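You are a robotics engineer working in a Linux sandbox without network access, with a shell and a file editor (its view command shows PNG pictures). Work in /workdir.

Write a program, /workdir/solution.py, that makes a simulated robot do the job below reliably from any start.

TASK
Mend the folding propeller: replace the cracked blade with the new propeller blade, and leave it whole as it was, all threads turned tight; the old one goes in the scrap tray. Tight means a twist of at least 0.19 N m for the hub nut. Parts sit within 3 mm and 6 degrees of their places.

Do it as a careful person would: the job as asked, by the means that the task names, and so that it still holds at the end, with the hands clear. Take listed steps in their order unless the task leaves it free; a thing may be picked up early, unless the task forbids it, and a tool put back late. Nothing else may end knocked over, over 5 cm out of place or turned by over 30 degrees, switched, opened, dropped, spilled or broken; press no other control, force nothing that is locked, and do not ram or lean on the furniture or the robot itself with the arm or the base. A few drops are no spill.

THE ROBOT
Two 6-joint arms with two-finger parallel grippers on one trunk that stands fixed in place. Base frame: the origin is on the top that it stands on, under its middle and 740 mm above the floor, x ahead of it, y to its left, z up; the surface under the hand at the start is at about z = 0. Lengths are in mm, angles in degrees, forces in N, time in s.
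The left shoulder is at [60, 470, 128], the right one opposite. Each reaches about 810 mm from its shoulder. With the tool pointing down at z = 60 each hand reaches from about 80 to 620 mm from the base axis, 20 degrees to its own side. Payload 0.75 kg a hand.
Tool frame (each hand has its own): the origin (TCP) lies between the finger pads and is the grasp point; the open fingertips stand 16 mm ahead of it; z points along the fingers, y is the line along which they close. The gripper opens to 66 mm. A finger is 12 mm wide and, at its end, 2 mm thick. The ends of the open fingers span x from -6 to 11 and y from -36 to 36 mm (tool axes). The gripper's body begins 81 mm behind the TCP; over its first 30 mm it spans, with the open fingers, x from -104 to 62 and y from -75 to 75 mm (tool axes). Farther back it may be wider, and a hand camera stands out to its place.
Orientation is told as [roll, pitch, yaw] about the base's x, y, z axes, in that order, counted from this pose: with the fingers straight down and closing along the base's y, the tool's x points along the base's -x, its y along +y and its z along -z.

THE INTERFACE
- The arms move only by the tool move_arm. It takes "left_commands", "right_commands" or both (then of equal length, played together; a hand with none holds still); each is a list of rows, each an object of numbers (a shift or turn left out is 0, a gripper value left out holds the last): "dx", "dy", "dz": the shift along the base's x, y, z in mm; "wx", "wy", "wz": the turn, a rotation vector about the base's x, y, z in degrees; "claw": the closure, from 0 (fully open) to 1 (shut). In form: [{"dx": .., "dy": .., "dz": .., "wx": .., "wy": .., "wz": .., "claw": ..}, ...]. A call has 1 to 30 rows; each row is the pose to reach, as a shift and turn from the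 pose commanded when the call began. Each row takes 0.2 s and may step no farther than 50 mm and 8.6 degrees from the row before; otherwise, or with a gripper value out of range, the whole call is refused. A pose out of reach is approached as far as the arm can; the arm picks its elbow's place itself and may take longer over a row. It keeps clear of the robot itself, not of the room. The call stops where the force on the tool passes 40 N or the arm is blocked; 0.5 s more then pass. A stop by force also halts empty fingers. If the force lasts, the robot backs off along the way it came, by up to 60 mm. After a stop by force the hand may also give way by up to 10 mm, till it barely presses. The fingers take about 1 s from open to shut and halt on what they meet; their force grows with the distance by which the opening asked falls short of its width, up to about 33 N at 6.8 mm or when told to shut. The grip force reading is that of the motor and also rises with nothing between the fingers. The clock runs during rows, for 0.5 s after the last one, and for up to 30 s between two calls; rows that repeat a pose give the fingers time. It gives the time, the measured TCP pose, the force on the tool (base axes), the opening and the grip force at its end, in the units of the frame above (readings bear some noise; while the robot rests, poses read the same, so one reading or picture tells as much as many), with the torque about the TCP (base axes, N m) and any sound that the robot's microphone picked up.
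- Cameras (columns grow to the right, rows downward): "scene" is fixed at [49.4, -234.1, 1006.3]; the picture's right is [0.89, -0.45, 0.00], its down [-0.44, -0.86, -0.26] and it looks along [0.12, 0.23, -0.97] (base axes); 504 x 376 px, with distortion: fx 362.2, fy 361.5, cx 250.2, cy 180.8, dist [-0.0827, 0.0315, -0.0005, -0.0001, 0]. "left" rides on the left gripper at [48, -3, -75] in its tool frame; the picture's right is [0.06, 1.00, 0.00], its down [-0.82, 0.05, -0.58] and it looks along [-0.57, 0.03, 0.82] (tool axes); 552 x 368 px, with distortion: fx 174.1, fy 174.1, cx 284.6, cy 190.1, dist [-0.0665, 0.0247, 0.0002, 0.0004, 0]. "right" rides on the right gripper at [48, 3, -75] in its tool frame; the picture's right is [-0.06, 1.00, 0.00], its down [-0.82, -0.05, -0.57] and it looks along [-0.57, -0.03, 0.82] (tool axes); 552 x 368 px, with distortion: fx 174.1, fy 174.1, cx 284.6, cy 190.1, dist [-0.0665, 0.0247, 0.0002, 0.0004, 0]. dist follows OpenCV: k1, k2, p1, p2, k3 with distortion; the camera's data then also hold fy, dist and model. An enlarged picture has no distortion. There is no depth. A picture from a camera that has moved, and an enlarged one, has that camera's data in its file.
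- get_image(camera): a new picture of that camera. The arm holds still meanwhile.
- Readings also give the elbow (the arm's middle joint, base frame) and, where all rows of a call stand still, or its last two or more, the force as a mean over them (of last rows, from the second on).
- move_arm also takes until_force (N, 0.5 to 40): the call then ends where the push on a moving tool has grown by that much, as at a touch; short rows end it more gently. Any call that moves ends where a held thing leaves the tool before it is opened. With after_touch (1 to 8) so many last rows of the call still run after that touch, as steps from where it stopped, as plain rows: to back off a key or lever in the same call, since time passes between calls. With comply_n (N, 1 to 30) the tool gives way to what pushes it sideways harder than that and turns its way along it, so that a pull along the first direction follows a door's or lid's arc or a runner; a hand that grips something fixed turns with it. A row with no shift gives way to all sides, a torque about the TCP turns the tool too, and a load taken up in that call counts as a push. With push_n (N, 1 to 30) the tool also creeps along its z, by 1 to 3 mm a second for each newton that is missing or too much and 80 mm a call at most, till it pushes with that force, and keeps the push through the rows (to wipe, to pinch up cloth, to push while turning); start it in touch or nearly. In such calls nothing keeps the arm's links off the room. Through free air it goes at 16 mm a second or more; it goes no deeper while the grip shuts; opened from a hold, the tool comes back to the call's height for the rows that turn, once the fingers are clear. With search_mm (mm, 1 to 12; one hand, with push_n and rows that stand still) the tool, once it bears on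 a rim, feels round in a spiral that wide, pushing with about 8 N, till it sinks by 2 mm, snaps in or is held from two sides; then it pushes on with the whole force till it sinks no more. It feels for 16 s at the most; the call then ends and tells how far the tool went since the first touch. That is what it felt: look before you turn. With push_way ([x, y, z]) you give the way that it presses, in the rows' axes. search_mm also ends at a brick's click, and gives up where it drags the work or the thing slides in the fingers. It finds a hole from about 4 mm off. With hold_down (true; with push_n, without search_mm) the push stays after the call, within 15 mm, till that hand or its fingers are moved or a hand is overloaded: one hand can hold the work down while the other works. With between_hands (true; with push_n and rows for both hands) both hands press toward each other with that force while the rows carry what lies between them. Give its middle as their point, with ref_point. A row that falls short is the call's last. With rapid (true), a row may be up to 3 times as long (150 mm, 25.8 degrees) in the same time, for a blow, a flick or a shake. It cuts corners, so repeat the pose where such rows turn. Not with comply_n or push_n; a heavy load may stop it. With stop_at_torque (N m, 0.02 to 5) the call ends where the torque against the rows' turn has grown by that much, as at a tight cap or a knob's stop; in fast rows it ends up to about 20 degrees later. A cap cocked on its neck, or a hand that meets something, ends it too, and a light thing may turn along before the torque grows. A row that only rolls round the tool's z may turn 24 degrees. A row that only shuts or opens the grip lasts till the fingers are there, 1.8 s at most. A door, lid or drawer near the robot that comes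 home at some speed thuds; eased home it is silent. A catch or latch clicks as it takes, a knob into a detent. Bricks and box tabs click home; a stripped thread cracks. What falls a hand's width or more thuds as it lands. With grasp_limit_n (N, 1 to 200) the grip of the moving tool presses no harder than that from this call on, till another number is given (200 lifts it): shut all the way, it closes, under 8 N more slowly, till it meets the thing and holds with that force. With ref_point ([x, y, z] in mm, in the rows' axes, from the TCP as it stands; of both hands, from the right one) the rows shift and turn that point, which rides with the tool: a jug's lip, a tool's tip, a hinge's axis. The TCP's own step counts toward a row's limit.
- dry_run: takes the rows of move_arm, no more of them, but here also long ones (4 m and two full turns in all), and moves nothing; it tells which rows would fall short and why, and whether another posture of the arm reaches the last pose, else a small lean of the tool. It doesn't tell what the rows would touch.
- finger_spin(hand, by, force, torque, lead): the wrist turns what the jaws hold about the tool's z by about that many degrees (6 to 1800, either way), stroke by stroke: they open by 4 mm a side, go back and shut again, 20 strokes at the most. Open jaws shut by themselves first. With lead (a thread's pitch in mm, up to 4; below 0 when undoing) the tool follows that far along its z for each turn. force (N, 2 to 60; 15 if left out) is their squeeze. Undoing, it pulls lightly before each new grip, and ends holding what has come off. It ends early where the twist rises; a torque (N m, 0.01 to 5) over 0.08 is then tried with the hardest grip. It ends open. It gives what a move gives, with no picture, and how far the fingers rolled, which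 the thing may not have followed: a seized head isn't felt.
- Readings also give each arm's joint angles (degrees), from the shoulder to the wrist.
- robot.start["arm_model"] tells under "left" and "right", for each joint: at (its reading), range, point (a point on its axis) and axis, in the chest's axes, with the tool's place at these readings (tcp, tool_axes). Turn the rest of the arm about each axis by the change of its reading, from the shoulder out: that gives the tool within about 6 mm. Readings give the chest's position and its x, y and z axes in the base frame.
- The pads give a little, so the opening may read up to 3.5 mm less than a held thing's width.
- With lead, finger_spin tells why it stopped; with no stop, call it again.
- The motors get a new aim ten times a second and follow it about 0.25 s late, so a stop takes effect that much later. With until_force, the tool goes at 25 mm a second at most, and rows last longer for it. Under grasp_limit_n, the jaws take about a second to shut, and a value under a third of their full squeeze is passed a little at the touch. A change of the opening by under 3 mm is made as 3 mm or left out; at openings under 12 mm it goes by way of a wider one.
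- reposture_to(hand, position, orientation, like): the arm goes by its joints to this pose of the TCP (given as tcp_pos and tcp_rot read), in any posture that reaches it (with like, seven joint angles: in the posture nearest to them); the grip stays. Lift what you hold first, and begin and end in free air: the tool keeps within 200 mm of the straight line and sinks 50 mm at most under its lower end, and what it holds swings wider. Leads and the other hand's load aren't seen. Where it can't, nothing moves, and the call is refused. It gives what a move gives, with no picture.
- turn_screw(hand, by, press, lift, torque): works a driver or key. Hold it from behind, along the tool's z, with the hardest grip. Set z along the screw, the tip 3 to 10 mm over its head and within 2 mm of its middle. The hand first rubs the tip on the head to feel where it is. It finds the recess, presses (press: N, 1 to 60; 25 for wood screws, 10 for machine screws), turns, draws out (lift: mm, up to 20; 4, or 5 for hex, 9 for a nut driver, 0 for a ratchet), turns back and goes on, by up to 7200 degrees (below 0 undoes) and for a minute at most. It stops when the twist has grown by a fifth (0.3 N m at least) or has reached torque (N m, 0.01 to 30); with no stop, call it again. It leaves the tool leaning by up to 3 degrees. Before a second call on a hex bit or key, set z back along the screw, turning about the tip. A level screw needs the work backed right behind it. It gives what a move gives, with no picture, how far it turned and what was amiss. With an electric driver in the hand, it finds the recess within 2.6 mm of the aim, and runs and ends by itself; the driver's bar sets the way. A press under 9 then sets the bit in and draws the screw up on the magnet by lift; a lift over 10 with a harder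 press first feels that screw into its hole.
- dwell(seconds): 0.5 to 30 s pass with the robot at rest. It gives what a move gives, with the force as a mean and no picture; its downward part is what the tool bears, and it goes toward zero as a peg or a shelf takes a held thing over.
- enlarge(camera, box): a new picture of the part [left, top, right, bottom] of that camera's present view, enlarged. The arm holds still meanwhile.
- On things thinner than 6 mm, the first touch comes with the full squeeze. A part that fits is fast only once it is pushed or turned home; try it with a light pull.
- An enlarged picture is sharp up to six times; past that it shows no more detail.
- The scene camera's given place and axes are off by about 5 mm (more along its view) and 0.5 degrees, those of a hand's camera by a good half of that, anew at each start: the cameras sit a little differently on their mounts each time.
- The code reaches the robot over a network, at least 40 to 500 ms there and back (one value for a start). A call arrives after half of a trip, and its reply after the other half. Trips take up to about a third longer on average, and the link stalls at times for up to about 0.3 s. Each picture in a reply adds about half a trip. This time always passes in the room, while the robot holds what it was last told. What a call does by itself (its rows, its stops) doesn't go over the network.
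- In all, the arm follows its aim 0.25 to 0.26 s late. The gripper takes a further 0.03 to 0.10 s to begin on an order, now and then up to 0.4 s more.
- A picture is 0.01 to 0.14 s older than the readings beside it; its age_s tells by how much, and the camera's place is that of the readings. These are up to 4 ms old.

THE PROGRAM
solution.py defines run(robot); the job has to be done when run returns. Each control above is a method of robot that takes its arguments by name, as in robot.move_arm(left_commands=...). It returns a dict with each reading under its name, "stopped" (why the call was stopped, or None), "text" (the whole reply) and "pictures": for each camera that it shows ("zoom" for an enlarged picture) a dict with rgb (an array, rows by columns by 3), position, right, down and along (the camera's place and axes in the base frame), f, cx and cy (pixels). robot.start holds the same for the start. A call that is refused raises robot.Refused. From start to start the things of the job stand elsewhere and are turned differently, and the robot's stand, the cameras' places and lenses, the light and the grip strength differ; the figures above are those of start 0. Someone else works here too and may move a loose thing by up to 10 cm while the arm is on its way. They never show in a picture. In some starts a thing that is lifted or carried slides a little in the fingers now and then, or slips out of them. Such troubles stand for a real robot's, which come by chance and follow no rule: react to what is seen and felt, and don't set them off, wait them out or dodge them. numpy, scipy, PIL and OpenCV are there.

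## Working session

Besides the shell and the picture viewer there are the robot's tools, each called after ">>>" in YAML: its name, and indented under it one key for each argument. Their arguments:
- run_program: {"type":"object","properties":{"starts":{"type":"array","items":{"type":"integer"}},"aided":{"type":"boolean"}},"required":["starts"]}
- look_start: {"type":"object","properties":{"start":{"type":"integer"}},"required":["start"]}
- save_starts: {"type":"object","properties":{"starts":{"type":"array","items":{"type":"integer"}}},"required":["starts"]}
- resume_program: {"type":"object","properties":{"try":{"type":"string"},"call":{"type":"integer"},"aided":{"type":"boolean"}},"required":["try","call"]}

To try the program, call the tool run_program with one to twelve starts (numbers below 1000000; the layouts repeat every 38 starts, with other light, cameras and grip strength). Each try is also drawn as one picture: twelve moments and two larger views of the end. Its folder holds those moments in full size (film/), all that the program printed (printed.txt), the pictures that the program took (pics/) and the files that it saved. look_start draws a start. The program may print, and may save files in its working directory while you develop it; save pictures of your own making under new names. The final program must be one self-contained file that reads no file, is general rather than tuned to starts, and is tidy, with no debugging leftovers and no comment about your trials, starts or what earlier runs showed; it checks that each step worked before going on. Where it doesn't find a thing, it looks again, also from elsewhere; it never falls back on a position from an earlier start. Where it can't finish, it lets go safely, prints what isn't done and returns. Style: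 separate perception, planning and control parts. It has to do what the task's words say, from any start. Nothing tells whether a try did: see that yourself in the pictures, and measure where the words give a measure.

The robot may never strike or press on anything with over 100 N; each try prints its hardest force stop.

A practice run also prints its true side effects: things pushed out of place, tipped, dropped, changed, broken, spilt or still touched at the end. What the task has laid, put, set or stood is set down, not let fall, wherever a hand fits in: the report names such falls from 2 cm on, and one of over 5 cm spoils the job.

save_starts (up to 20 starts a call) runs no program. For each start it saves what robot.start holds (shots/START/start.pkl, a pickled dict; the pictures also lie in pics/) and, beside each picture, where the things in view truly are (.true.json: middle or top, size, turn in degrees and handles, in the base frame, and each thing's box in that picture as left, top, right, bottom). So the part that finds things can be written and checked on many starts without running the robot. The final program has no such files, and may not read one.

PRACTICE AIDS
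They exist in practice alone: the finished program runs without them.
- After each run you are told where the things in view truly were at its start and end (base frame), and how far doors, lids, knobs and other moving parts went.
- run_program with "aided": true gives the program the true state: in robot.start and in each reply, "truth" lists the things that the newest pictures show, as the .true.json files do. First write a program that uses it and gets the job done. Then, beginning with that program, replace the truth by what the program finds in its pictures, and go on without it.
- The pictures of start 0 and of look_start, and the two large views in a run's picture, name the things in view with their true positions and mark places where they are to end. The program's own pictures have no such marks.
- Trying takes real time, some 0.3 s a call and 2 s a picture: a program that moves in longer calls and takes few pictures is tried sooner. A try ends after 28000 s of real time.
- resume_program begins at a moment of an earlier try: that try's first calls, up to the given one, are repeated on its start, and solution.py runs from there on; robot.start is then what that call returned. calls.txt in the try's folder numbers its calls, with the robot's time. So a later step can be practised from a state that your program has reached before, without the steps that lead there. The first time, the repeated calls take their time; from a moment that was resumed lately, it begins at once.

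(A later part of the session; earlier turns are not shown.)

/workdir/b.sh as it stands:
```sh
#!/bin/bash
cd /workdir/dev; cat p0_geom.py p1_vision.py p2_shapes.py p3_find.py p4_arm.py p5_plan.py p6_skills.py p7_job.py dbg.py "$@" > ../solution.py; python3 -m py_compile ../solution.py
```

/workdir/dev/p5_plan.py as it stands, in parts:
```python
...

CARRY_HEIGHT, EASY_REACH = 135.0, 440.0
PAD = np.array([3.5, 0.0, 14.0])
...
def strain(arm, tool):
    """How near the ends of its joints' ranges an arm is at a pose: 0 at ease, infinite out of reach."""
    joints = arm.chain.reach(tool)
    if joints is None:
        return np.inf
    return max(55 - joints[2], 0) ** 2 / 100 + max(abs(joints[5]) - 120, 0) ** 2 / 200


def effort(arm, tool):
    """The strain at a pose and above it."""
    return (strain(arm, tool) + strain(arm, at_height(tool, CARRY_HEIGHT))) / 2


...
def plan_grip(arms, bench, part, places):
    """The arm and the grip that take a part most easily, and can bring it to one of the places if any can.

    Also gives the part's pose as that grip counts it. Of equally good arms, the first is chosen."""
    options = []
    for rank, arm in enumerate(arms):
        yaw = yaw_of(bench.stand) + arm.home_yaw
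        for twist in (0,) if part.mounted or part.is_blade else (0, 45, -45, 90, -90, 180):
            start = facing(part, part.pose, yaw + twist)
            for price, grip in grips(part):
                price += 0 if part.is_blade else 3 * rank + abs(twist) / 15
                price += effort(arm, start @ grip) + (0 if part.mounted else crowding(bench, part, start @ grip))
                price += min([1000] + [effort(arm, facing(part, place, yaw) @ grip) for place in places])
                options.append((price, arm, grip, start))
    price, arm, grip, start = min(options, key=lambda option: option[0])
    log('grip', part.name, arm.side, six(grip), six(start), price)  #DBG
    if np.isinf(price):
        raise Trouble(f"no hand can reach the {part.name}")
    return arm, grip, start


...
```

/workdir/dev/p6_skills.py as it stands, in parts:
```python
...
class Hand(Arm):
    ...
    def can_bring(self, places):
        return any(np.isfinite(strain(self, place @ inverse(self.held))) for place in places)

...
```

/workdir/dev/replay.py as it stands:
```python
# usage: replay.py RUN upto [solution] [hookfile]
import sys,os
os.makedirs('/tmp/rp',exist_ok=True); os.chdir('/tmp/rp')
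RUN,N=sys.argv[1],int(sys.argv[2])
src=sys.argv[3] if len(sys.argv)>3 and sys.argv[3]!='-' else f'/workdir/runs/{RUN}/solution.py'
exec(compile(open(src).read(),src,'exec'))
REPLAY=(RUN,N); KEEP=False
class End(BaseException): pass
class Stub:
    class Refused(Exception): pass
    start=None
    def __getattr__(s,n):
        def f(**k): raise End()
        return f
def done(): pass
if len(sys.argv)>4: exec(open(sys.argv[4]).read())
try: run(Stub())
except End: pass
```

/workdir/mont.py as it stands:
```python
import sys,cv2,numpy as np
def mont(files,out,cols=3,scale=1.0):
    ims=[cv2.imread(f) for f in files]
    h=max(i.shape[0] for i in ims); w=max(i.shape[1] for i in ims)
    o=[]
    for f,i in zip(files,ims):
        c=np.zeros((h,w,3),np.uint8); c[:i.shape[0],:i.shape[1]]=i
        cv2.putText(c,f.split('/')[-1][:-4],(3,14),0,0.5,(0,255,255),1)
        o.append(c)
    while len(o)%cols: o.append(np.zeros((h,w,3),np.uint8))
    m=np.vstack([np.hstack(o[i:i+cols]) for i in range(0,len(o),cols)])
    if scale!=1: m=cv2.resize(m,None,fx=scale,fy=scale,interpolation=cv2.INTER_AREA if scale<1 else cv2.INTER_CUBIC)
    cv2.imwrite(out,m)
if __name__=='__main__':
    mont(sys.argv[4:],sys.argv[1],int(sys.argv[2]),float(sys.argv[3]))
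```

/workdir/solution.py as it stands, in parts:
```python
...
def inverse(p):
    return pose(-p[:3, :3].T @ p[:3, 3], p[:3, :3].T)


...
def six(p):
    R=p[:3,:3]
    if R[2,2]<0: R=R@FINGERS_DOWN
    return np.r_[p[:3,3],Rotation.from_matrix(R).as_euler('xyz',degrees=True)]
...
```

```bash
cd /workdir/dev; python3 - <<'E'
def sub(f,a,b,n=1):
    s=open(f).read(); assert s.count(a)>=1,(f,a); assert n==0 or s.count(a)==n,(f,a,s.count(a)); open(f,'w').write(s.replace(a,b))
sub('p5_plan.py','min([1000] + [','min([MOST_EFFORT] + [')
sub('p5_plan.py','CARRY_HEIGHT, EASY_REACH = 135.0, 440.0','CARRY_HEIGHT, EASY_REACH, MOST_EFFORT = 135.0, 440.0, 15.0')
sub('p5_plan.py','''take a part most easily, and can bring it to one of the places if any can.''','''most easily take a part and, if they can, bring it to one of the places.''')
sub('p6_skills.py','''any(np.isfinite(strain(self, place @ inverse(self.held))) for place in places)''','''any(effort(self, place @ inverse(self.held)) < MOST_EFFORT for place in places)''')
E
cd ..; ./b.sh
cat > /tmp/hook.py <<'E'
import time as _t
_pp=plan_parking
def plan_parking(*a):
    t=_t.time(); r=_pp(*a); print('parking',six(r),_t.time()-t); return r
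_pg=plan_grip
def plan_grip(*a):
    t=_t.time(); r=_pg(*a); print('grip',r[0].side,six(r[2]),_t.time()-t); return r
E
for s in 0 1 3 6 7; do echo $s; python3 dev/replay.py 021_start$s 41 /workdir/solution.py /tmp/hook.py 2>&1 | tail -4; done
```

```text
0
grip right [216.39 -58.35  62.     0.     0.    89.97] 0.006031036376953125
parking [126.39 -58.31   0.     0.     0.    89.69] 1.9422030448913574
1
grip left [156.8   -7.17  62.     0.     0.   -89.84] 0.005982875823974609
parking [246.58  73.07   0.     0.     0.   -89.36] 1.6854846477508545
3
grip left [219.52  59.7   62.     0.     0.   -90.74] 0.005999326705932617
parking [129.53  60.87   0.     0.     0.   -90.71] 1.8164408206939697
6
grip left [165.   102.85  62.     0.     0.   -90.18] 0.020900487899780273
parking [255.   102.56   0.     0.     0.   -89.92] 1.5706884860992432
7
grip left [221.93   0.82  62.     0.     0.   -89.59] 0.006501913070678711
parking [131.64  40.17   0.     0.     0.   -89.35] 2.0109810829162598
```

>>> run_program:
  starts: [1,2,7,11,12,13,14,15,16,17,18,19]
  aided: true

```text
start 1: the program ran to its end; ended at 587 s after 446 calls; force stops 0; side effects: none; picture: runs/022_start1/film.png
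truly, at the start (base frame, mm): propeller blade middle [172.0, 288.0, 28.0], turned 32.0 degrees; propeller blade middle [165.0, 103.0, 49.0], turned 90.0 degrees; clamp bar middle [165.0, 0.0, 57.0], turned -90.0 degrees; spinner middle [165.0, 0.0, 85.0], turned -90.0 degrees; cracked blade middle [165.0, -103.0, 49.0], turned -90.0 degrees; scrap tray top [130.0, -250.0, 4.0], turned -111.0 degrees; leaflet middle [482.0, -15.0, 133.0], turned -94.0 degrees; blade rest middle [170.0, 288.0, 12.0], turned -58.0 degrees; scrap tray middle [130.0, -250.0, 14.0], turned -111.0 degrees; parts bin middle [500.0, 340.0, 30.0], turned -90.0 degrees
truly, at the end (base frame, mm): propeller blade middle [165.0, -102.0, 49.0], turned -90.0 degrees; propeller blade middle [165.0, 103.0, 49.0], turned 90.0 degrees; clamp bar middle [165.0, 0.0, 57.0], turned -90.0 degrees; spinner middle [165.0, 0.0, 85.0], turned -90.0 degrees; cracked blade middle [133.0, -247.0, 8.0], turned -21.0 degrees; scrap tray top [130.0, -250.0, 4.0], turned -111.0 degrees; field case middle [520.0, -430.0, 38.0], turned -90.0 degrees; parts bin middle [500.0, 510.0, 30.0], turned -90.0 degrees; parts bin middle [500.0, 340.0, 30.0], turned -90.0 degrees; blade rest middle [170.0, 288.0, 12.0], turned -58.0 degrees; scrap tray middle [130.0, -250.0, 14.0], turned -111.0 degrees
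The propeller is mended.

start 2: the program ran to its end; ended at 682 s after 449 calls; force stops 0; side effects: none; picture: runs/022_start2/film.png
truly, at the start (base frame, mm): propeller blade middle [115.0, 266.0, 28.0], turned 25.0 degrees; propeller blade middle [165.0, 103.0, 49.0], turned 90.0 degrees; clamp bar middle [165.0, 0.0, 57.0], turned -90.0 degrees; spinner middle [165.0, 0.0, 85.0], turned -90.0 degrees; cracked blade middle [165.0, -103.0, 49.0], turned -90.0 degrees; scrap tray top [143.0, -276.0, 4.0], turned -93.0 degrees; leaflet middle [516.0, -18.0, 133.0], turned -99.0 degrees; scrap tray middle [143.0, -276.0, 14.0], turned -93.0 degrees; blade rest middle [113.0, 265.0, 12.0], turned -65.0 degrees; parts bin middle [500.0, 340.0, 30.0], turned -90.0 degrees; field case middle [520.0, -430.0, 38.0], turned -90.0 degrees
truly, at the end (base frame, mm): propeller blade middle [165.0, -103.0, 49.0], turned -90.0 degrees; propeller blade middle [165.0, 103.0, 49.0], turned 90.0 degrees; clamp bar middle [165.0, -1.0, 57.0], turned -90.0 degrees; spinner middle [165.0, 0.0, 85.0], turned -136.0 degrees; cracked blade middle [140.0, -276.0, 8.0], turned 177.0 degrees; scrap tray top [143.0, -276.0, 4.0], turned -93.0 degrees; field case middle [520.0, -430.0, 38.0], turned -90.0 degrees; parts bin middle [500.0, 510.0, 30.0], turned -90.0 degrees; parts bin middle [500.0, 340.0, 30.0], turned -90.0 degrees; scrap tray middle [143.0, -276.0, 14.0], turned -93.0 degrees; blade rest middle [113.0, 265.0, 12.0], turned -65.0 degrees
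The propeller is mended.

start 7: the program ran to its end; ended at 653 s after 469 calls; force stops 0; side effects: none; picture: runs/022_start7/film.png
truly, at the start (base frame, mm): propeller blade middle [181.0, 297.0, 28.0], turned 26.0 degrees; propeller blade middle [215.0, 103.0, 49.0], turned 90.0 degrees; clamp bar middle [215.0, 0.0, 57.0], turned -90.0 degrees; spinner middle [215.0, 0.0, 85.0], turned -90.0 degrees; cracked blade middle [215.0, -103.0, 49.0], turned -90.0 degrees; scrap tray top [293.0, -344.0, 4.0], turned -75.0 degrees; leaflet middle [517.0, 2.0, 133.0], turned -98.0 degrees; blade rest middle [179.0, 297.0, 12.0], turned -64.0 degrees; scrap tray middle [293.0, -344.0, 14.0], turned -75.0 degrees; parts bin middle [550.0, 340.0, 30.0], turned -90.0 degrees; copper link middle [-20.0, -200.0, 8.0], turned -90.0 degrees; field case middle [570.0, -430.0, 38.0], turned -90.0 degrees
truly, at the end (base frame, mm): propeller blade middle [215.0, -103.0, 49.0], turned -90.0 degrees; propeller blade middle [215.0, 103.0, 49.0], turned 90.0 degrees; clamp bar middle [215.0, 0.0, 57.0], turned -91.0 degrees; spinner middle [215.0, 0.0, 85.0], turned -90.0 degrees; cracked blade middle [294.0, -343.0, 8.0], turned -165.0 degrees; scrap tray top [293.0, -344.0, 4.0], turned -75.0 degrees; scrap tray middle [293.0, -344.0, 14.0], turned -75.0 degrees; parts bin middle [550.0, 510.0, 30.0], turned -90.0 degrees; field case middle [570.0, -430.0, 38.0], turned -90.0 degrees; blade rest middle [179.0, 297.0, 12.0], turned -64.0 degrees; parts bin middle [550.0, 340.0, 30.0], turned -90.0 degrees
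The propeller is mended.

start 11: the program ran to its end; ended at 574 s after 420 calls; force stops 0; side effects: none; picture: runs/022_start11/film.png
truly, at the start (base frame, mm): propeller blade middle [132.0, 295.0, 28.0], turned -5.0 degrees; propeller blade middle [165.0, 103.0, 49.0], turned 90.0 degrees; clamp bar middle [165.0, 0.0, 57.0], turned -90.0 degrees; spinner middle [165.0, 0.0, 85.0], turned -90.0 degrees; cracked blade middle [165.0, -103.0, 49.0], turned -90.0 degrees; scrap tray top [189.0, -308.0, 4.0], turned -94.0 degrees; leaflet middle [438.0, -3.0, 133.0], turned -102.0 degrees; scrap tray middle [189.0, -308.0, 14.0], turned -94.0 degrees; blade rest middle [131.0, 295.0, 12.0], turned -95.0 degrees; parts bin middle [500.0, 340.0, 30.0], turned -90.0 degrees; field case middle [520.0, -430.0, 38.0], turned -90.0 degrees
truly, at the end (base frame, mm): propeller blade middle [165.0, -103.0, 49.0], turned -90.0 degrees; propeller blade middle [165.0, 103.0, 49.0], turned 90.0 degrees; clamp bar middle [165.0, 0.0, 57.0], turned -91.0 degrees; spinner middle [165.0, 0.0, 85.0], turned -90.0 degrees; cracked blade middle [188.0, -303.0, 8.0], turned -4.0 degrees; scrap tray top [189.0, -307.0, 4.0], turned -94.0 degrees; field case middle [520.0, -430.0, 38.0], turned -90.0 degrees; parts bin middle [500.0, 510.0, 30.0], turned -90.0 degrees; scrap tray middle [189.0, -307.0, 14.0], turned -94.0 degrees; parts bin middle [500.0, 340.0, 30.0], turned -90.0 degrees; blade rest middle [131.0, 295.0, 12.0], turned -95.0 degrees
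The propeller is mended.

start 12: the program ran to its end; ended at 665 s after 426 calls; force stops 0; side effects: none; picture: runs/022_start12/film.png
truly, at the start (base frame, mm): propeller blade middle [305.0, 370.0, 28.0], turned -11.0 degrees; propeller blade middle [215.0, 153.0, 49.0], turned 90.0 degrees; clamp bar middle [215.0, 50.0, 57.0], turned -90.0 degrees; spinner middle [215.0, 50.0, 85.0], turned -90.0 degrees; cracked blade middle [215.0, -53.0, 49.0], turned -90.0 degrees; scrap tray top [178.0, -285.0, 4.0], turned -94.0 degrees; leaflet middle [468.0, 54.0, 133.0], turned -82.0 degrees; blade rest middle [303.0, 370.0, 12.0], turned -101.0 degrees; parts bin middle [550.0, 390.0, 30.0], turned -90.0 degrees; scrap tray middle [178.0, -285.0, 14.0], turned -94.0 degrees; copper link middle [-20.0, -150.0, 8.0], turned -90.0 degrees; parts bin middle [550.0, 560.0, 30.0], turned -90.0 degrees
truly, at the end (base frame, mm): propeller blade middle [215.0, -53.0, 49.0], turned -90.0 degrees; propeller blade middle [215.0, 153.0, 49.0], turned 90.0 degrees; clamp bar middle [216.0, 50.0, 57.0], turned -90.0 degrees; spinner middle [215.0, 50.0, 85.0], turned -90.0 degrees; cracked blade middle [176.0, -283.0, 8.0], turned 175.0 degrees; scrap tray top [178.0, -285.0, 4.0], turned -94.0 degrees; blade rest middle [303.0, 370.0, 12.0], turned -101.0 degrees; parts bin middle [550.0, 390.0, 30.0], turned -90.0 degrees; field case middle [570.0, -380.0, 38.0], turned -90.0 degrees; parts bin middle [550.0, 560.0, 30.0], turned -90.0 degrees; scrap tray middle [178.0, -285.0, 14.0], turned -94.0 degrees
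The propeller is mended.

start 13: the program ran to its end; ended at 645 s after 433 calls; force stops 0; side effects: none; picture: runs/022_start13/film.png
truly, at the start (base frame, mm): propeller blade middle [254.0, 292.0, 28.0], turned -9.0 degrees; propeller blade middle [165.0, 103.0, 49.0], turned 90.0 degrees; clamp bar middle [165.0, 0.0, 57.0], turned -90.0 degrees; spinner middle [165.0, 0.0, 85.0], turned -90.0 degrees; cracked blade middle [165.0, -103.0, 49.0], turned -90.0 degrees; scrap tray top [174.0, -297.0, 4.0], turned -128.0 degrees; blade rest middle [252.0, 293.0, 12.0], turned -99.0 degrees; leaflet middle [521.0, 35.0, 133.0], turned -92.0 degrees; scrap tray middle [174.0, -297.0, 14.0], turned -128.0 degrees; parts bin middle [500.0, 340.0, 30.0], turned -90.0 degrees; copper link middle [-70.0, -200.0, 8.0], turned -90.0 degrees
truly, at the end (base frame, mm): propeller blade middle [165.0, -103.0, 49.0], turned -90.0 degrees; propeller blade middle [165.0, 103.0, 49.0], turned 90.0 degrees; clamp bar middle [165.0, 0.0, 57.0], turned -90.0 degrees; spinner middle [165.0, 0.0, 85.0], turned -135.0 degrees; cracked blade middle [174.0, -295.0, 8.0], turned -38.0 degrees; scrap tray top [174.0, -297.0, 4.0], turned -128.0 degrees; field case middle [520.0, -430.0, 38.0], turned -90.0 degrees; parts bin middle [500.0, 510.0, 30.0], turned -90.0 degrees; parts bin middle [500.0, 340.0, 30.0], turned -90.0 degrees; blade rest middle [252.0, 293.0, 12.0], turned -99.0 degrees; scrap tray middle [174.0, -297.0, 14.0], turned -128.0 degrees
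The propeller is mended.

start 14: the program ran to its end; ended at 545 s after 436 calls; force stops 0; side effects: none; picture: runs/022_start14/film.png
truly, at the start (base frame, mm): propeller blade middle [152.0, 262.0, 28.0], turned -22.0 degrees; propeller blade middle [165.0, 103.0, 49.0], turned 90.0 degrees; clamp bar middle [165.0, 0.0, 57.0], turned -90.0 degrees; spinner middle [165.0, 0.0, 85.0], turned -90.0 degrees; cracked blade middle [165.0, -103.0, 49.0], turned -90.0 degrees; scrap tray top [132.0, -268.0, 4.0], turned -86.0 degrees; leaflet middle [409.0, 14.0, 133.0], turned -92.0 degrees; blade rest middle [151.0, 263.0, 12.0], turned -112.0 degrees; scrap tray middle [132.0, -268.0, 14.0], turned -86.0 degrees; parts bin middle [500.0, 340.0, 30.0], turned -90.0 degrees; field case middle [520.0, -430.0, 38.0], turned -90.0 degrees
truly, at the end (base frame, mm): propeller blade middle [165.0, -103.0, 49.0], turned -90.0 degrees; propeller blade middle [165.0, 103.0, 49.0], turned 90.0 degrees; clamp bar middle [165.0, 0.0, 57.0], turned -90.0 degrees; spinner middle [165.0, 0.0, 85.0], turned -46.0 degrees; cracked blade middle [133.0, -267.0, 8.0], turned -176.0 degrees; scrap tray top [132.0, -268.0, 4.0], turned -86.0 degrees; field case middle [520.0, -430.0, 38.0], turned -90.0 degrees; parts bin middle [500.0, 510.0, 30.0], turned -90.0 degrees; parts bin middle [500.0, 340.0, 30.0], turned -90.0 degrees; blade rest middle [151.0, 263.0, 12.0], turned -112.0 degrees; scrap tray middle [132.0, -268.0, 14.0], turned -86.0 degrees
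The propeller is mended.

start 15: the program ran to its end; ended at 643 s after 434 calls; force stops 0; side effects: none; picture: runs/022_start15/film.png
truly, at the start (base frame, mm): propeller blade middle [193.0, 238.0, 28.0], turned 4.0 degrees; propeller blade middle [215.0, 103.0, 49.0], turned 90.0 degrees; clamp bar middle [215.0, 0.0, 57.0], turned -90.0 degrees; spinner middle [215.0, 0.0, 85.0], turned -90.0 degrees; cracked blade middle [215.0, -103.0, 49.0], turned -90.0 degrees; scrap tray top [262.0, -284.0, 4.0], turned -104.0 degrees; scrap tray middle [262.0, -284.0, 14.0], turned -104.0 degrees; leaflet middle [573.0, 5.0, 133.0], turned -98.0 degrees; blade rest middle [192.0, 238.0, 12.0], turned -86.0 degrees; parts bin middle [550.0, 340.0, 30.0], turned -90.0 degrees; copper link middle [-20.0, -200.0, 8.0], turned -90.0 degrees; field case middle [570.0, -430.0, 38.0], turned -90.0 degrees
truly, at the end (base frame, mm): propeller blade middle [215.0, -103.0, 49.0], turned -90.0 degrees; propeller blade middle [215.0, 102.0, 49.0], turned 90.0 degrees; clamp bar middle [215.0, 0.0, 57.0], turned -91.0 degrees; spinner middle [215.0, 0.0, 85.0], turned -135.0 degrees; cracked blade middle [266.0, -282.0, 8.0], turned -14.0 degrees; scrap tray top [262.0, -284.0, 4.0], turned -104.0 degrees; scrap tray middle [262.0, -284.0, 14.0], turned -104.0 degrees; parts bin middle [550.0, 510.0, 30.0], turned -90.0 degrees; field case middle [570.0, -430.0, 38.0], turned -90.0 degrees; parts bin middle [550.0, 340.0, 30.0], turned -90.0 degrees; blade rest middle [192.0, 238.0, 12.0], turned -86.0 degrees
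The propeller is mended.

start 16: the program ran to its end; ended at 547 s after 417 calls; force stops 0; side effects: none; picture: runs/022_start16/film.png
truly, at the start (base frame, mm): propeller blade middle [241.0, 269.0, 28.0], turned 22.0 degrees; propeller blade middle [215.0, 103.0, 49.0], turned 90.0 degrees; clamp bar middle [215.0, 0.0, 57.0], turned -90.0 degrees; spinner middle [215.0, 0.0, 85.0], turned -90.0 degrees; cracked blade middle [215.0, -103.0, 49.0], turned -90.0 degrees; scrap tray top [171.0, -297.0, 4.0], turned -118.0 degrees; leaflet middle [547.0, 22.0, 133.0], turned -86.0 degrees; blade rest middle [239.0, 268.0, 12.0], turned -68.0 degrees; scrap tray middle [171.0, -297.0, 14.0], turned -118.0 degrees; parts bin middle [550.0, 340.0, 30.0], turned -90.0 degrees; field case middle [570.0, -430.0, 38.0], turned -90.0 degrees
truly, at the end (base frame, mm): propeller blade middle [215.0, -103.0, 49.0], turned -90.0 degrees; propeller blade middle [215.0, 103.0, 49.0], turned 90.0 degrees; clamp bar middle [216.0, -1.0, 57.0], turned -90.0 degrees; spinner middle [215.0, 0.0, 85.0], turned -136.0 degrees; cracked blade middle [170.0, -295.0, 8.0], turned -28.0 degrees; scrap tray top [171.0, -297.0, 4.0], turned -118.0 degrees; field case middle [570.0, -430.0, 38.0], turned -90.0 degrees; parts bin middle [550.0, 510.0, 30.0], turned -90.0 degrees; blade rest middle [239.0, 268.0, 12.0], turned -68.0 degrees; scrap tray middle [171.0, -297.0, 14.0], turned -118.0 degrees; parts bin middle [550.0, 340.0, 30.0], turned -90.0 degrees
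Could not take the clamp bar off: the clamp bar did not come off.
The propeller is mended.

start 17: the program ran to its end; ended at 617 s after 479 calls; force stops 0; side effects: none; picture: runs/022_start17/film.png
truly, at the start (base frame, mm): propeller blade middle [243.0, 364.0, 28.0], turned 37.0 degrees; propeller blade middle [215.0, 153.0, 49.0], turned 90.0 degrees; clamp bar middle [215.0, 50.0, 57.0], turned -90.0 degrees; spinner middle [215.0, 50.0, 85.0], turned -90.0 degrees; cracked blade middle [215.0, -53.0, 49.0], turned -90.0 degrees; scrap tray top [203.0, -288.0, 4.0], turned -123.0 degrees; blade rest middle [241.0, 363.0, 12.0], turned -53.0 degrees; leaflet middle [560.0, 15.0, 133.0], turned -97.0 degrees; scrap tray middle [203.0, -288.0, 14.0], turned -123.0 degrees; parts bin middle [550.0, 390.0, 30.0], turned -90.0 degrees; copper link middle [-20.0, -150.0, 8.0], turned -90.0 degrees
truly, at the end (base frame, mm): propeller blade middle [215.0, -53.0, 49.0], turned -90.0 degrees; propeller blade middle [215.0, 153.0, 49.0], turned 90.0 degrees; clamp bar middle [216.0, 50.0, 57.0], turned -90.0 degrees; spinner middle [215.0, 50.0, 85.0], turned -89.0 degrees; cracked blade middle [203.0, -289.0, 8.0], turned -34.0 degrees; scrap tray top [203.0, -287.0, 4.0], turned -123.0 degrees; blade rest middle [241.0, 363.0, 12.0], turned -53.0 degrees; scrap tray middle [203.0, -287.0, 14.0], turned -123.0 degrees; field case middle [570.0, -380.0, 38.0], turned -90.0 degrees; parts bin middle [550.0, 390.0, 30.0], turned -90.0 degrees; parts bin middle [550.0, 560.0, 30.0], turned -90.0 degrees
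The propeller is mended.

start 18: the program ran to its end; ended at 614 s after 340 calls; force stops 0; side effects: none; picture: runs/022_start18/film.png
truly, at the start (base frame, mm): propeller blade middle [308.0, 436.0, 28.0], turned 13.0 degrees; propeller blade middle [215.0, 203.0, 49.0], turned 90.0 degrees; clamp bar middle [215.0, 100.0, 57.0], turned -90.0 degrees; spinner middle [215.0, 100.0, 85.0], turned -90.0 degrees; cracked blade middle [215.0, -3.0, 49.0], turned -90.0 degrees; scrap tray top [213.0, -131.0, 4.0], turned -114.0 degrees; field case middle [570.0, -330.0, 38.0], turned -90.0 degrees; blade rest middle [306.0, 435.0, 12.0], turned -77.0 degrees; leaflet middle [476.0, 96.0, 133.0], turned -83.0 degrees; scrap tray middle [213.0, -131.0, 14.0], turned -114.0 degrees; parts bin middle [550.0, 440.0, 30.0], turned -90.0 degrees
truly, at the end (base frame, mm): propeller blade middle [308.0, 436.0, 28.0], turned 13.0 degrees; propeller blade middle [215.0, 203.0, 49.0], turned 90.0 degrees; clamp bar middle [124.0, 198.0, 5.0], turned -90.0 degrees; hub nut middle [306.0, 101.0, 8.0], turned -107.0 degrees; spinner middle [125.0, 98.0, 23.0], turned -90.0 degrees; cracked blade middle [216.0, -135.0, 8.0], turned -24.0 degrees; scrap tray top [213.0, -130.0, 4.0], turned -114.0 degrees; blade rest middle [306.0, 435.0, 12.0], turned -77.0 degrees; parts bin middle [550.0, 440.0, 30.0], turned -90.0 degrees; field case middle [570.0, -330.0, 38.0], turned -90.0 degrees; parts bin middle [550.0, 610.0, 30.0], turned -90.0 degrees; scrap tray middle [213.0, -130.0, 14.0], turned -114.0 degrees
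Could not put the cracked blade in the scrap tray: the cracked blade did not come off.
Could not put the cracked blade in the scrap tray: the cracked blade is not seen in the tray.
Could not put the cracked blade in the scrap tray: the cracked blade is not seen in the tray.
Could not put the cracked blade in the scrap tray: the cracked blade is not seen in the tray.
Could not put the cracked blade in the scrap tray: the cracked blade is not seen in the tray.
Not done: put the cracked blade in the scrap tray; fit the new blade; fit the clamp bar; start the hub nut; turn the hub nut tight; press the spinner on.

start 19: the program ran to its end; ended at 708 s after 472 calls; force stops 0; side effects: none; picture: runs/022_start19/film.png
truly, at the start (base frame, mm): propeller blade middle [257.0, 375.0, 28.0], turned 1.0 degrees; propeller blade middle [165.0, 203.0, 49.0], turned 90.0 degrees; clamp bar middle [165.0, 100.0, 57.0], turned -90.0 degrees; spinner middle [165.0, 100.0, 85.0], turned -90.0 degrees; cracked blade middle [165.0, -3.0, 49.0], turned -90.0 degrees; scrap tray top [196.0, -237.0, 4.0], turned -81.0 degrees; field case middle [520.0, -330.0, 38.0], turned -90.0 degrees; parts bin middle [500.0, 440.0, 30.0], turned -90.0 degrees; blade rest middle [255.0, 375.0, 12.0], turned -89.0 degrees; parts bin middle [500.0, 610.0, 30.0], turned -90.0 degrees; scrap tray middle [196.0, -237.0, 14.0], turned -81.0 degrees
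truly, at the end (base frame, mm): propeller blade middle [165.0, -2.0, 49.0], turned -90.0 degrees; propeller blade middle [165.0, 203.0, 49.0], turned 90.0 degrees; clamp bar middle [165.0, 100.0, 57.0], turned -90.0 degrees; spinner middle [165.0, 100.0, 85.0], turned -90.0 degrees; cracked blade middle [196.0, -235.0, 8.0], turned -172.0 degrees; scrap tray top [196.0, -237.0, 4.0], turned -81.0 degrees; blade rest middle [255.0, 375.0, 12.0], turned -89.0 degrees; parts bin middle [500.0, 440.0, 30.0], turned -90.0 degrees; field case middle [520.0, -330.0, 38.0], turned -90.0 degrees; parts bin middle [500.0, 610.0, 30.0], turned -90.0 degrees; scrap tray middle [196.0, -237.0, 14.0], turned -81.0 degrees
Could not put the cracked blade in the scrap tray: the cracked blade did not come off.
The propeller is mended.
```

```bash
cd /workdir; for s in 16 18 19; do echo == $s; grep -B8 -A3 "did not come off" runs/022_start$s/log.txt | cut -c1-210; done; grep -E "in tray|^#[0-9]+ tray" runs/022_start18/log.txt | cut -c1-220; grep -h "grip spinner" runs/022*/log.txt | cut -c1-150;  grep -h "parking" runs/022*/log.txt | cut -c1-150
```

```text
== 16
#105 grip clamp bar left [ 3.  0. 18.  0.  0.  0.] [219.5    2.1   53.     0.     0.   -90.19] 15.00
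#108 bearing [-0.01 -0.22 -0.18  0.05 -0.14  0.12] 0.87 713 [0.06 0.14 0.23 0.15 0.1  0.05]
#111 bearing [-0.58  0.07 -0.39 -0.09  0.15 -0.08] 0.87 1030 [0.04 0.09 0.09 0.12 0.05 0.04]
#120 shut on clamp bar left [219.7   -1.38  69.67   0.17  -0.1  -90.1 ] F [2.6, -7.6, 2.6] T [0.3, 0.1, -0.01] w 23.20 g 32.70 t 179.80
#121 lifted left [218.46  -1.38 100.34   0.09   0.51 -90.13] F [0.0, -2.5, -11.4] T [-0.43, -0.12, 0.0] w 23.20 g 33.20 t 183.10
#123 load clamp bar [ 3.94  0.02 17.42  0.27  0.71  0.04] [ 0.43  0.02  0.76  0.1   0.61 -0.05] 0.71 228 [0.04 0.06 0.12 0.5  0.27 0.05]
#123    truth clamp bar [214.0, 1.0, 89.0] -90.00 1
#123 bearing [ 0.29  0.11  0.52  0.1  -0.07 -0.07] 0.75 362 [0.04 0.12 0.13 0.15 0.1  0.06]
#123 TROUBLE the clamp bar did not come off 183.10
#123    truth propeller blade [241.0, 269.0, 28.0] 22.00 0
#123    truth propeller blade [215.0, 103.0, 49.0] 90.00 0
#123    truth clamp bar [214.0, 1.0, 89.0] -90.00 1
== 18
#131 grip cracked blade right [  15.48   -0.     17.85    0.     -8.   -180.  ] [213.96  76.66  45.     0.     0.   -89.8 ] 2.61
#134 bearing [-1.48  0.    0.36 -0.31 -0.41  0.2 ] 0.55 341 [0.35 0.49 0.67 0.27 0.47 0.09]
#137 bearing [ 0.24 -0.48 -1.35  0.17  0.34 -0.05] 0.47 394 [0.08 0.22 0.17 0.17 0.12 0.06]
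#145 shut on cracked blade right [213.89  60.93  62.83  -0.19  -7.52  90.51] F [0.8, 2.8, 0.8] T [-0.02, 0.07, -0.01] w 17.60 g 32.70 t 224.40
#146 lifted right [213.79  60.06  76.46  -0.12  -6.92  90.19] F [-1.8, -2.2, -9.3] T [0.43, -0.04, -0.02] w 17.60 g 33.50 t 226.70
#148 load cracked blade [-12.73   0.07  19.63   0.4   -7.79 179.87] [ 0.54  0.07 -0.1  -0.24  0.27 -0.38] 0.53 97 [0.38 0.08 0.47 0.77 0.37 0.11]
#148    truth cracked blade [215.0, -4.0, 64.0] -90.00 1
#148 bearing [ 0.17  0.82  0.2  -0.24 -0.75  0.11] 0.34 133 [0.53 1.39 1.3  0.42 0.62 0.21]
#148 TROUBLE the cracked blade did not come off 226.70
#148    truth propeller blade [308.0, 436.0, 28.0] 13.00 0
#148    truth propeller blade [215.0, 203.0, 49.0] 90.00 0
#148    truth clamp bar [124.0, 198.0, 5.0] -90.00 0
== 19
#129 grip cracked blade right [  13.5   -0.    17.5    0.     0.  -180. ] [162.32  69.85  45.     0.     0.   -89.67] 1.23
#132 bearing [-0.65 -0.45 -0.71  0.04  0.06 -0.06] 0.91 587 [0.07 0.2  0.29 0.12 0.14 0.04]
#135 bearing [ 0.36 -0.6  -1.22 -0.08 -0.06 -0.05] 0.86 730 [0.03 0.12 0.12 0.09 0.06 0.03]
#144 shut on cracked blade right [162.28  55.96  63.47   0.37   0.35  90.39] F [-2.6, -14.9, 0.2] T [0.37, 0.01, -0.03] w 17.50 g 32.30 t 260.10
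#145 lifted right [162.23  55.22  75.82   0.47   0.85  90.34] F [-0.5, 0.9, -8.8] T [0.39, -0.18, 0.01] w 17.50 g 33.50 t 262.50
#147 load cracked blade [-13.36   0.06  19.24  -0.15   0.68 179.62] [ 0.65  0.06  0.85 -0.22 -0.34 -0.43] 0.85 158 [0.31 0.06 0.39 0.74 0.39 0.1 ]
#147    truth cracked blade [165.0, -3.0, 63.0] -90.00 0
#147 bearing [0.1  1.47 1.4  0.02 0.19 0.07] 0.73 248 [0.08 0.22 0.23 0.11 0.19 0.06]
#147 TROUBLE the cracked blade did not come off 262.50
#147    truth propeller blade [257.0, 375.0, 28.0] 1.00 0
#147    truth propeller blade [165.0, 203.0, 49.0] 90.00 0
#147    truth clamp bar [252.0, 203.0, 5.0] -90.00 0
#131 tray 0.94 [ 214. -128.    0.    0.    0.  159.] [ 216.08 -130.29   -2.23    0.69   -2.24  156.08] 0.74 173 [0.7  0.68 1.88 0.77 0.6  0.21]
#154 tray 0.24 [ 208.08 -138.29    0.      0.      0.    150.  ] [ 213.36 -132.36   -0.2    -0.01    0.04  149.32] 0.00 0 [2.09 3.54 1.99 1.   1.   3.48]
#156 tray 0.95 [ 214. -128.    0.    0.    0.  159.] [ 216.18 -130.28   -2.24    0.63   -2.31  156.1 ] 0.75 177 [0.7  0.67 1.88 0.76 0.6  0.21]
#158 tray 0.25 [ 224.18 -114.28    0.      0.      0.    150.  ] [ 224.91 -114.69    0.01    0.      0.    150.3 ] 0.00 0 [5.33 8.75 2.   1.   1.   3.86]
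#160 tray 0.95 [ 214. -128.    0.    0.    0.  159.] [ 216.11 -130.26   -2.21    0.66   -2.23  156.1 ] 0.76 178 [0.7  0.67 1.88 0.76 0.6  0.21]
#162 tray 0.24 [ 224.11 -114.26    0.      0.      0.    150.  ] [ 224.32 -114.37    0.      0.01   -0.    150.45] 0.00 0 [5.22 8.77 2.   1.   1.   3.81]
#164 tray 0.95 [ 214. -128.    0.    0.    0.  159.] [ 216.08 -130.25   -2.22    0.67   -2.23  156.1 ] 0.75 176 [0.7  0.67 1.88 0.76 0.6  0.21]
#166 tray 0.24 [ 224.08 -114.25    0.      0.      0.    150.  ] [ 222.58 -116.05   -0.07    0.     -0.03  149.38] 0.00 0 [5.92 5.65 1.99 1.   1.   3.34]
#168 tray 0.95 [ 214. -128.    0.    0.    0.  159.] [ 216.16 -130.29   -2.22    0.65   -2.31  156.08] 0.75 176 [0.7  0.67 1.88 0.76 0.6  0.21]
#179 tray 0.35 [ 216.16 -130.29    0.      0.      0.    159.  ] [ 213.92 -127.89   -0.08   -0.02   -0.01  157.41] 0.06 6 [0.99 1.17 1.84 0.98 0.95 0.88]
#179 in tray [ 286.48 -161.87    8.65   -0.72    0.26  155.51] [-0.19 -1.16  2.48  0.24 -0.19 -0.53] 1.00 158
#184 tray 0.75 [ 214. -128.    0.    0.    0.  159.] [ 216.26 -130.1    -2.28    0.66   -2.32  156.16] 0.74 175 [0.7  0.69 1.89 0.77 0.6  0.21]
#203 tray 0.22 [ 224.26 -158.1     0.      0.      0.    174.  ] [ 219.64 -157.38    0.04   -0.01    0.02  174.39] 0.01 1 [2.22 5.26 1.99 1.   1.   3.38]
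#205 tray 0.95 [ 214. -128.    0.    0.    0.  159.] [ 216.24 -130.08   -2.21    0.62   -2.28  156.16] 0.73 171 [0.7  0.69 1.88 0.77 0.6  0.22]
#207 tray 0.23 [ 224.24 -158.08    0.      0.      0.    174.  ] [ 218.14 -157.26    0.05   -0.01    0.03  174.42] 0.01 1 [1.77 5.3  1.99 1.   1.   3.38]
#209 tray 0.95 [ 214. -128.    0.    0.    0.  159.] [ 216.25 -130.1    -2.22    0.61   -2.3   156.14] 0.73 172 [0.7  0.69 1.88 0.77 0.6  0.22]
#211 tray 0.23 [ 224.25 -158.1     0.      0.      0.    174.  ] [ 224.29 -157.73   -0.01    0.     -0.    174.05] 0.00 0 [9.96 5.05 1.99 1.   1.   3.5 ]
#213 tray 0.95 [ 214. -128.    0.    0.    0.  159.] [ 216.26 -130.13   -2.24    0.64   -2.3   156.13] 0.74 174 [0.7  0.69 1.88 0.77 0.6  0.22]
#215 tray 0.23 [ 224.26 -158.13    0.      0.      0.    174.  ] [ 224.32 -157.52   -0.01    0.     -0.    174.11] 0.01 1 [9.96 5.01 1.99 1.   1.   3.49]
#217 tray 0.95 [ 214. -128.    0.    0.    0.  159.] [ 216.2  -130.15   -2.27    0.72   -2.25  156.16] 0.74 174 [0.7  0.69 1.88 0.77 0.6  0.22]
#228 tray 0.81 [ 216.2  -126.15    0.      0.      0.    156.  ] [ 213.69 -124.28   -0.59   -0.1    -0.29  156.97] 0.08 18 [0.75 0.66 1.34 0.81 0.82 0.44]
#228 in tray [145.66 -98.97   5.94  -0.32  -0.05 -23.54] [ 0.73 -0.04  0.67 -0.61  0.03 -0.03] 0.95 249
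#232 tray 0.76 [ 214. -128.    0.    0.    0.  159.] [ 216.26 -129.97   -2.25    0.62   -2.27  156.21] 0.76 178 [0.7  0.69 1.88 0.78 0.6  0.22]
#252 tray 0.25 [208.26 -93.97   0.     0.     0.   174.  ] [ 209.14 -105.53   -0.19   -0.01    0.    174.54] 0.08 6 [1.79 2.29 1.99 1.   1.   3.04]
#254 tray 0.95 [ 214. -128.    0.    0.    0.  159.] [ 216.21 -129.98   -2.19    0.65   -2.25  156.18] 0.74 174 [0.7  0.69 1.89 0.78 0.6  0.22]
#257 tray 0.22 [ 228.21 -173.98    0.      0.      0.      6.  ] [ 227.94 -171.59   -0.04   -0.      0.01    6.37] 0.00 0 [9.95 4.29 2.   1.   1.   3.68]
#260 tray 0.95 [ 214. -128.    0.    0.    0.  159.] [ 216.26 -129.96   -2.19    0.58   -2.33  156.19] 0.72 170 [0.7  0.69 1.89 0.78 0.6  0.22]
#263 tray 0.22 [ 224.26 -157.96    0.      0.      0.    174.  ] [ 219.69 -155.86    0.01   -0.      0.01  174.71] 0.01 1 [2.03 5.23 1.99 1.   1.   3.45]
#266 tray 0.95 [ 214. -128.    0.    0.    0.  159.] [ 216.25 -129.96   -2.18    0.6    -2.29  156.19] 0.72 169 [0.7  0.69 1.89 0.78 0.6  0.22]
#269 tray 0.22 [ 224.25 -157.96    0.      0.      0.    174.  ] [ 224.34 -157.05   -0.02    0.     -0.    174.11] 0.00 0 [9.96 5.05 1.99 1.   1.   3.49]
#272 tray 0.95 [ 214. -128.    0.    0.    0.  159.] [ 216.14 -129.98   -2.19    0.7    -2.18  156.19] 0.74 174 [0.7  0.69 1.88 0.78 0.6  0.22]
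#283 tray 0.81 [ 216.14 -125.98    0.      0.      0.    156.  ] [ 213.85 -124.22   -0.61   -0.11   -0.3   156.9 ] 0.05 11 [1.19 1.04 1.51 0.84 0.86 0.59]
#283 in tray [146.66 -99.28   5.69   0.05  -0.02 -23.69] [ 0.8  -0.85  0.91 -0.12  0.01  0.1 ] 0.95 249
#287 tray 0.76 [ 214. -128.    0.    0.    0.  159.] [ 216.23 -129.73   -2.13    0.6    -2.19  156.16] 0.73 172 [0.7  0.7  1.89 0.78 0.6  0.22]
#306 tray 0.24 [208.23 -93.73   0.     0.     0.   174.  ] [ 209.41 -105.63   -0.19   -0.01   -0.    174.31] 0.09 6 [3.14 2.08 1.99 1.   1.   2.88]
#308 tray 0.95 [ 214. -128.    0.    0.    0.  159.] [ 216.22 -129.83   -2.18    0.67   -2.18  156.13] 0.73 172 [0.69 0.69 1.89 0.78 0.6  0.22]
#311 tray 0.21 [ 224.22 -157.83    0.      0.      0.    174.  ] [ 220.01 -155.37   -0.     -0.      0.01  174.66] 0.00 0 [2.12 4.88 1.99 1.   1.   3.46]
#314 tray 0.95 [ 214. -128.    0.    0.    0.  159.] [ 216.21 -129.77   -2.15    0.63   -2.2   156.14] 0.73 172 [0.7  0.69 1.89 0.78 0.6  0.22]
#317 tray 0.22 [ 224.21 -157.77    0.      0.      0.    174.  ] [ 218.54 -157.32    0.05   -0.01    0.02  174.41] 0.00 0 [2.04 5.3  1.99 1.   1.   3.37]
#320 tray 0.94 [ 214. -128.    0.    0.    0.  159.] [ 216.14 -129.74   -2.09    0.61   -2.1   156.16] 0.73 171 [0.7  0.69 1.89 0.78 0.6  0.22]
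#323 tray 0.20 [ 224.14 -157.74    0.      0.      0.    174.  ] [ 219.02 -156.72    0.04   -0.      0.02  174.36] 0.00 0 [2.21 5.33 1.99 1.   1.   3.34]
#326 tray 0.95 [ 214. -128.    0.    0.    0.  159.] [ 216.18 -129.81   -2.16    0.64   -2.17  156.14] 0.74 174 [0.7  0.69 1.89 0.78 0.6  0.22]
#337 tray 0.81 [ 212.18 -125.81    0.      0.      0.    156.  ] [ 213.83 -124.31   -0.76   -0.05   -0.53  156.83] 0.06 13 [0.53 0.73 1.42 0.82 0.76 0.4 ]
#337 in tray [146.69 -99.17   4.85   1.52  -0.02 -24.01] [ 0.69 -0.9   0.2   1.5  -0.47  0.04] 0.95 248
#22 grip spinner left [ 2.5  0.  26.   0.   0.   0. ] [156.77  -7.22  62.     0.     0.   -89.84] 15.00
#386 grip spinner left [ 2.5  0.  26.   0.   0.   0. ] [246.65  72.83  -0.45   0.03  -0.27 -89.84] 0.00
#22 grip spinner left [ 2.5  0.  26.   0.   0.   0. ] [167.62   2.92  62.     0.     0.   -90.24] 15.00
#380 grip spinner left [ 2.5  0.  26.   0.   0.   0. ] [257.25  81.81  -0.21  -0.    -0.1  -90.24] 0.00
#22 grip spinner left [ 2.5  0.  26.   0.   0.   0. ] [217.44  46.95  62.     0.     0.   -90.29] 15.00
#381 grip spinner left [ 2.5  0.  26.   0.   0.   0. ] [127.23  48.58  -1.12   0.06   0.25 -90.29] 0.00
#22 grip spinner left [ 2.5  0.  26.   0.   0.   0. ] [163.59   2.88  62.     0.     0.   -90.13] 15.00
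#389 grip spinner left [ 2.5  0.  26.   0.   0.   0. ] [255.26  83.06  -0.61   0.23  -0.02 -45.13] 3.00
#22 grip spinner left [ 2.5  0.  26.   0.   0.   0. ] [164.54  -0.1   62.     0.     0.   -89.33] 15.00
#391 grip spinner left [ 2.5  0.  26.   0.   0.   0. ] [ 254.55   79.96   -0.57    0.62   -0.22 -134.33] 3.00
#22 grip spinner left [ 2.5  0.  26.   0.   0.   0. ] [215.46  -2.51  62.     0.     0.   -89.93] 15.00
#396 grip spinner left [ 2.5  0.  26.   0.   0.   0. ] [125.4   38.42  -1.09   0.04   0.21 -44.93] 3.00
#22 grip spinner left [ 2.5  0.  26.   0.   0.   0. ] [219.5    2.1   62.     0.     0.   -90.19] 15.00
#372 grip spinner left [ 2.5  0.  26.   0.   0.   0. ] [128.85  41.23  -1.06  -0.13  -0.16 -45.19] 3.00
#22 grip spinner left [ 2.5  0.  26.   0.   0.   0. ] [221.32  56.85  62.     0.     0.   -89.74] 15.00
#408 grip spinner left [ 2.5  0.  26.   0.   0.   0. ] [130.48  56.53  -0.03  -0.07  -0.12 -89.74] 0.00
#22 grip spinner left [ 2.5  0.  26.   0.   0.   0. ] [213.87 102.66  62.     0.     0.   -89.8 ] 15.00
#22 grip spinner left [ 2.5  0.  26.   0.   0.   0. ] [162.17  95.85  62.     0.     0.   -89.67] 15.00
#427 grip spinner left [ 2.5  0.  26.   0.   0.   0. ] [251.72  95.99  -0.11  -0.01  -0.22 -89.67] 0.00
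#22 grip spinner left [ 2.5  0.  26.   0.   0.   0. ] [159.14  16.69  62.     0.     0.   -89.7 ] 15.00
#383 grip spinner left [ 2.5  0.  26.   0.   0.   0. ] [248.19  78.39   0.96   0.01   0.   -44.7 ] 3.00
#22 grip spinner left [ 2.5  0.  26.   0.   0.   0. ] [221.93   0.82  62.     0.     0.   -89.59] 15.00
#423 grip spinner left [ 2.5  0.  26.   0.   0.   0. ] [132.03  40.03  -0.65   0.05  -0.09 -89.59] 0.00
#37 parking spinner [ 90.    80.     0.     0.     0.   -90.14] [246.55  73.03] 6.02
#94 parking hub nut [-90.   140.     0.     0.     0.   -90.32] [ 66.39 132.53] 8.32
#120 parking clamp bar [ 90.   180.     0.     0.     0.   -90.01] [246.28 173.02] 10.06
#37 parking spinner [ 90.   80.    0.    0.    0.  -89.7] [257.96  82.54] 6.02
#93 parking hub nut [-90.   120.     0.     0.     0.   -90.19] [ 78.13 123.31] 7.50
#119 parking clamp bar [ 90.   180.     0.     0.     0.   -89.86] [258.38 182.54] 10.06
#37 parking spinner [-90.     0.     0.     0.     0.   -90.07] [127.45  47.39] 4.50
#97 parking hub nut [ 90.    60.     0.     0.     0.   -90.75] [307.74 106.5 ] 5.41
#120 parking clamp bar [-90.   100.     0.     0.     0.   -89.83] [127.94 147.39] 6.73
#38 parking spinner [ 90.    80.     0.     0.     0.   -89.88] [253.76  82.69] 6.02
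#95 parking hub nut [-90.   120.     0.     0.     0.   -90.38] [ 73.85 123.08] 7.50
#118 parking clamp bar [165.   120.     0.     0.     0.   -90.03] [328.85 122.52] 10.20
#38 parking spinner [ 90.    80.     0.     0.     0.   -90.36] [253.61  80.94] 6.02
#98 parking hub nut [-90.   140.     0.     0.     0.   -90.66] [ 72.92 138.85] 8.32
#123 parking clamp bar [ 90.   -20.     0.     0.     0.   -89.94] [254.77 -19.05] 13.26
#39 parking spinner [-90.    40.     0.     0.     0.   -89.79] [125.41  37.38] 4.92
#95 parking hub nut [ 90.   100.     0.     0.     0.   -90.35] [305.34  97.61] 7.32
#119 parking clamp bar [-135.    120.      0.      0.      0.    -90.06] [ 80.31 117.32] 10.04
#41 parking spinner [-90.    40.     0.     0.     0.   -90.25] [129.63  42.39] 4.92
#97 parking hub nut [ 90.   100.     0.     0.     0.   -90.36] [309.83 101.8 ] 7.21
#126 parking clamp bar [-90.   140.     0.     0.     0.   -90.04] [129.96 142.39] 8.32
#35 parking spinner [-90.     0.     0.     0.     0.   -89.57] [131.32  56.44] 4.50
#92 parking hub nut [ 90.    60.     0.     0.     0.   -90.73] [311.05 117.25] 5.41
#117 parking clamp bar [-90.   100.     0.     0.     0.   -89.79] [130.87 156.44] 6.73
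#35 parking spinner [-90.     0.     0.     0.     0.   -89.96] [123.87 102.34] 4.50
#95 parking hub nut [ 90.    -0.     0.     0.     0.   -90.54] [303.87 102.98] 4.58
#121 parking clamp bar [-90.   100.     0.     0.     0.   -89.69] [123.52 202.34] 6.73
#36 parking spinner [ 90.     0.     0.     0.     0.   -89.46] [252.17  96.37] 4.50
#96 parking hub nut [-90.    40.     0.     0.     0.   -90.75] [ 71.94 135.34] 4.92
#119 parking clamp bar [ 90.   100.     0.     0.     0.   -89.75] [251.59 196.37] 6.73
#39 parking spinner [ 90.    60.     0.     0.     0.   -89.96] [248.83  77.16] 5.41
#95 parking hub nut [-90.   120.     0.     0.     0.   -90.34] [ 68.52 136.22] 7.50
#120 parking clamp bar [ 90.   160.     0.     0.     0.   -89.95] [248.31 177.16] 9.18
#39 parking spinner [-90.    40.     0.     0.     0.   -89.68] [131.65  40.18] 4.92
#95 parking hub nut [ 90.   100.     0.     0.     0.   -90.36] [311.21 101.47] 7.33
#119 parking clamp bar [-90.   140.     0.     0.     0.   -89.99] [130.93 140.18] 8.32
```

```bash
cd /workdir; python3 mont.py /tmp/m.png 3 1 runs/022_start18/v131_tray.png runs/022_start18/v154_tray.png runs/022_start18/v179_tray.png runs/022_start18/v228_tray.png runs/022_start18/v148_load.png runs/022_start18/v137_bearing.png; for f in runs/022*/log.txt; do echo $f $(grep -c " grip " $f) $(grep -E "^#[0-9]+ tray" $f | head -3| awk '{print $3}' ) $(grep -E "^#[0-9]+ tray" $f | head -3| sed 's/.*\] \([0-9.]*\) [0-9]* \[.*/\1/'); done
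```

```text
runs/022_start1/log.txt 8 0.98 0.28 0.39 0.91 0.91 0.88
runs/022_start11/log.txt 8 0.96 0.28 0.40 0.88 0.67 0.86
runs/022_start12/log.txt 8 0.97 0.29 0.43 0.74 0.91 0.79
runs/022_start13/log.txt 8 0.92 0.29 0.39 0.72 0.96 0.95
runs/022_start14/log.txt 8 0.96 0.25 0.39 0.63 0.92 0.92
runs/022_start15/log.txt 8 0.79 0.27 0.40 0.61 0.92 0.87
runs/022_start16/log.txt 8 0.93 0.30 0.40 0.67 0.93 0.93
runs/022_start17/log.txt 8 0.94 0.33 0.40 0.89 0.93 0.92
runs/022_start18/log.txt 7 0.94 0.24 0.95 0.74 0.00 0.75
runs/022_start19/log.txt 8 0.93 0.30 0.41 0.97 0.91 0.94
runs/022_start2/log.txt 8 0.92 0.30 0.42 0.94 0.93 0.91
runs/022_start7/log.txt 8 0.93 0.27 0.39 0.67 0.95 0.84
```

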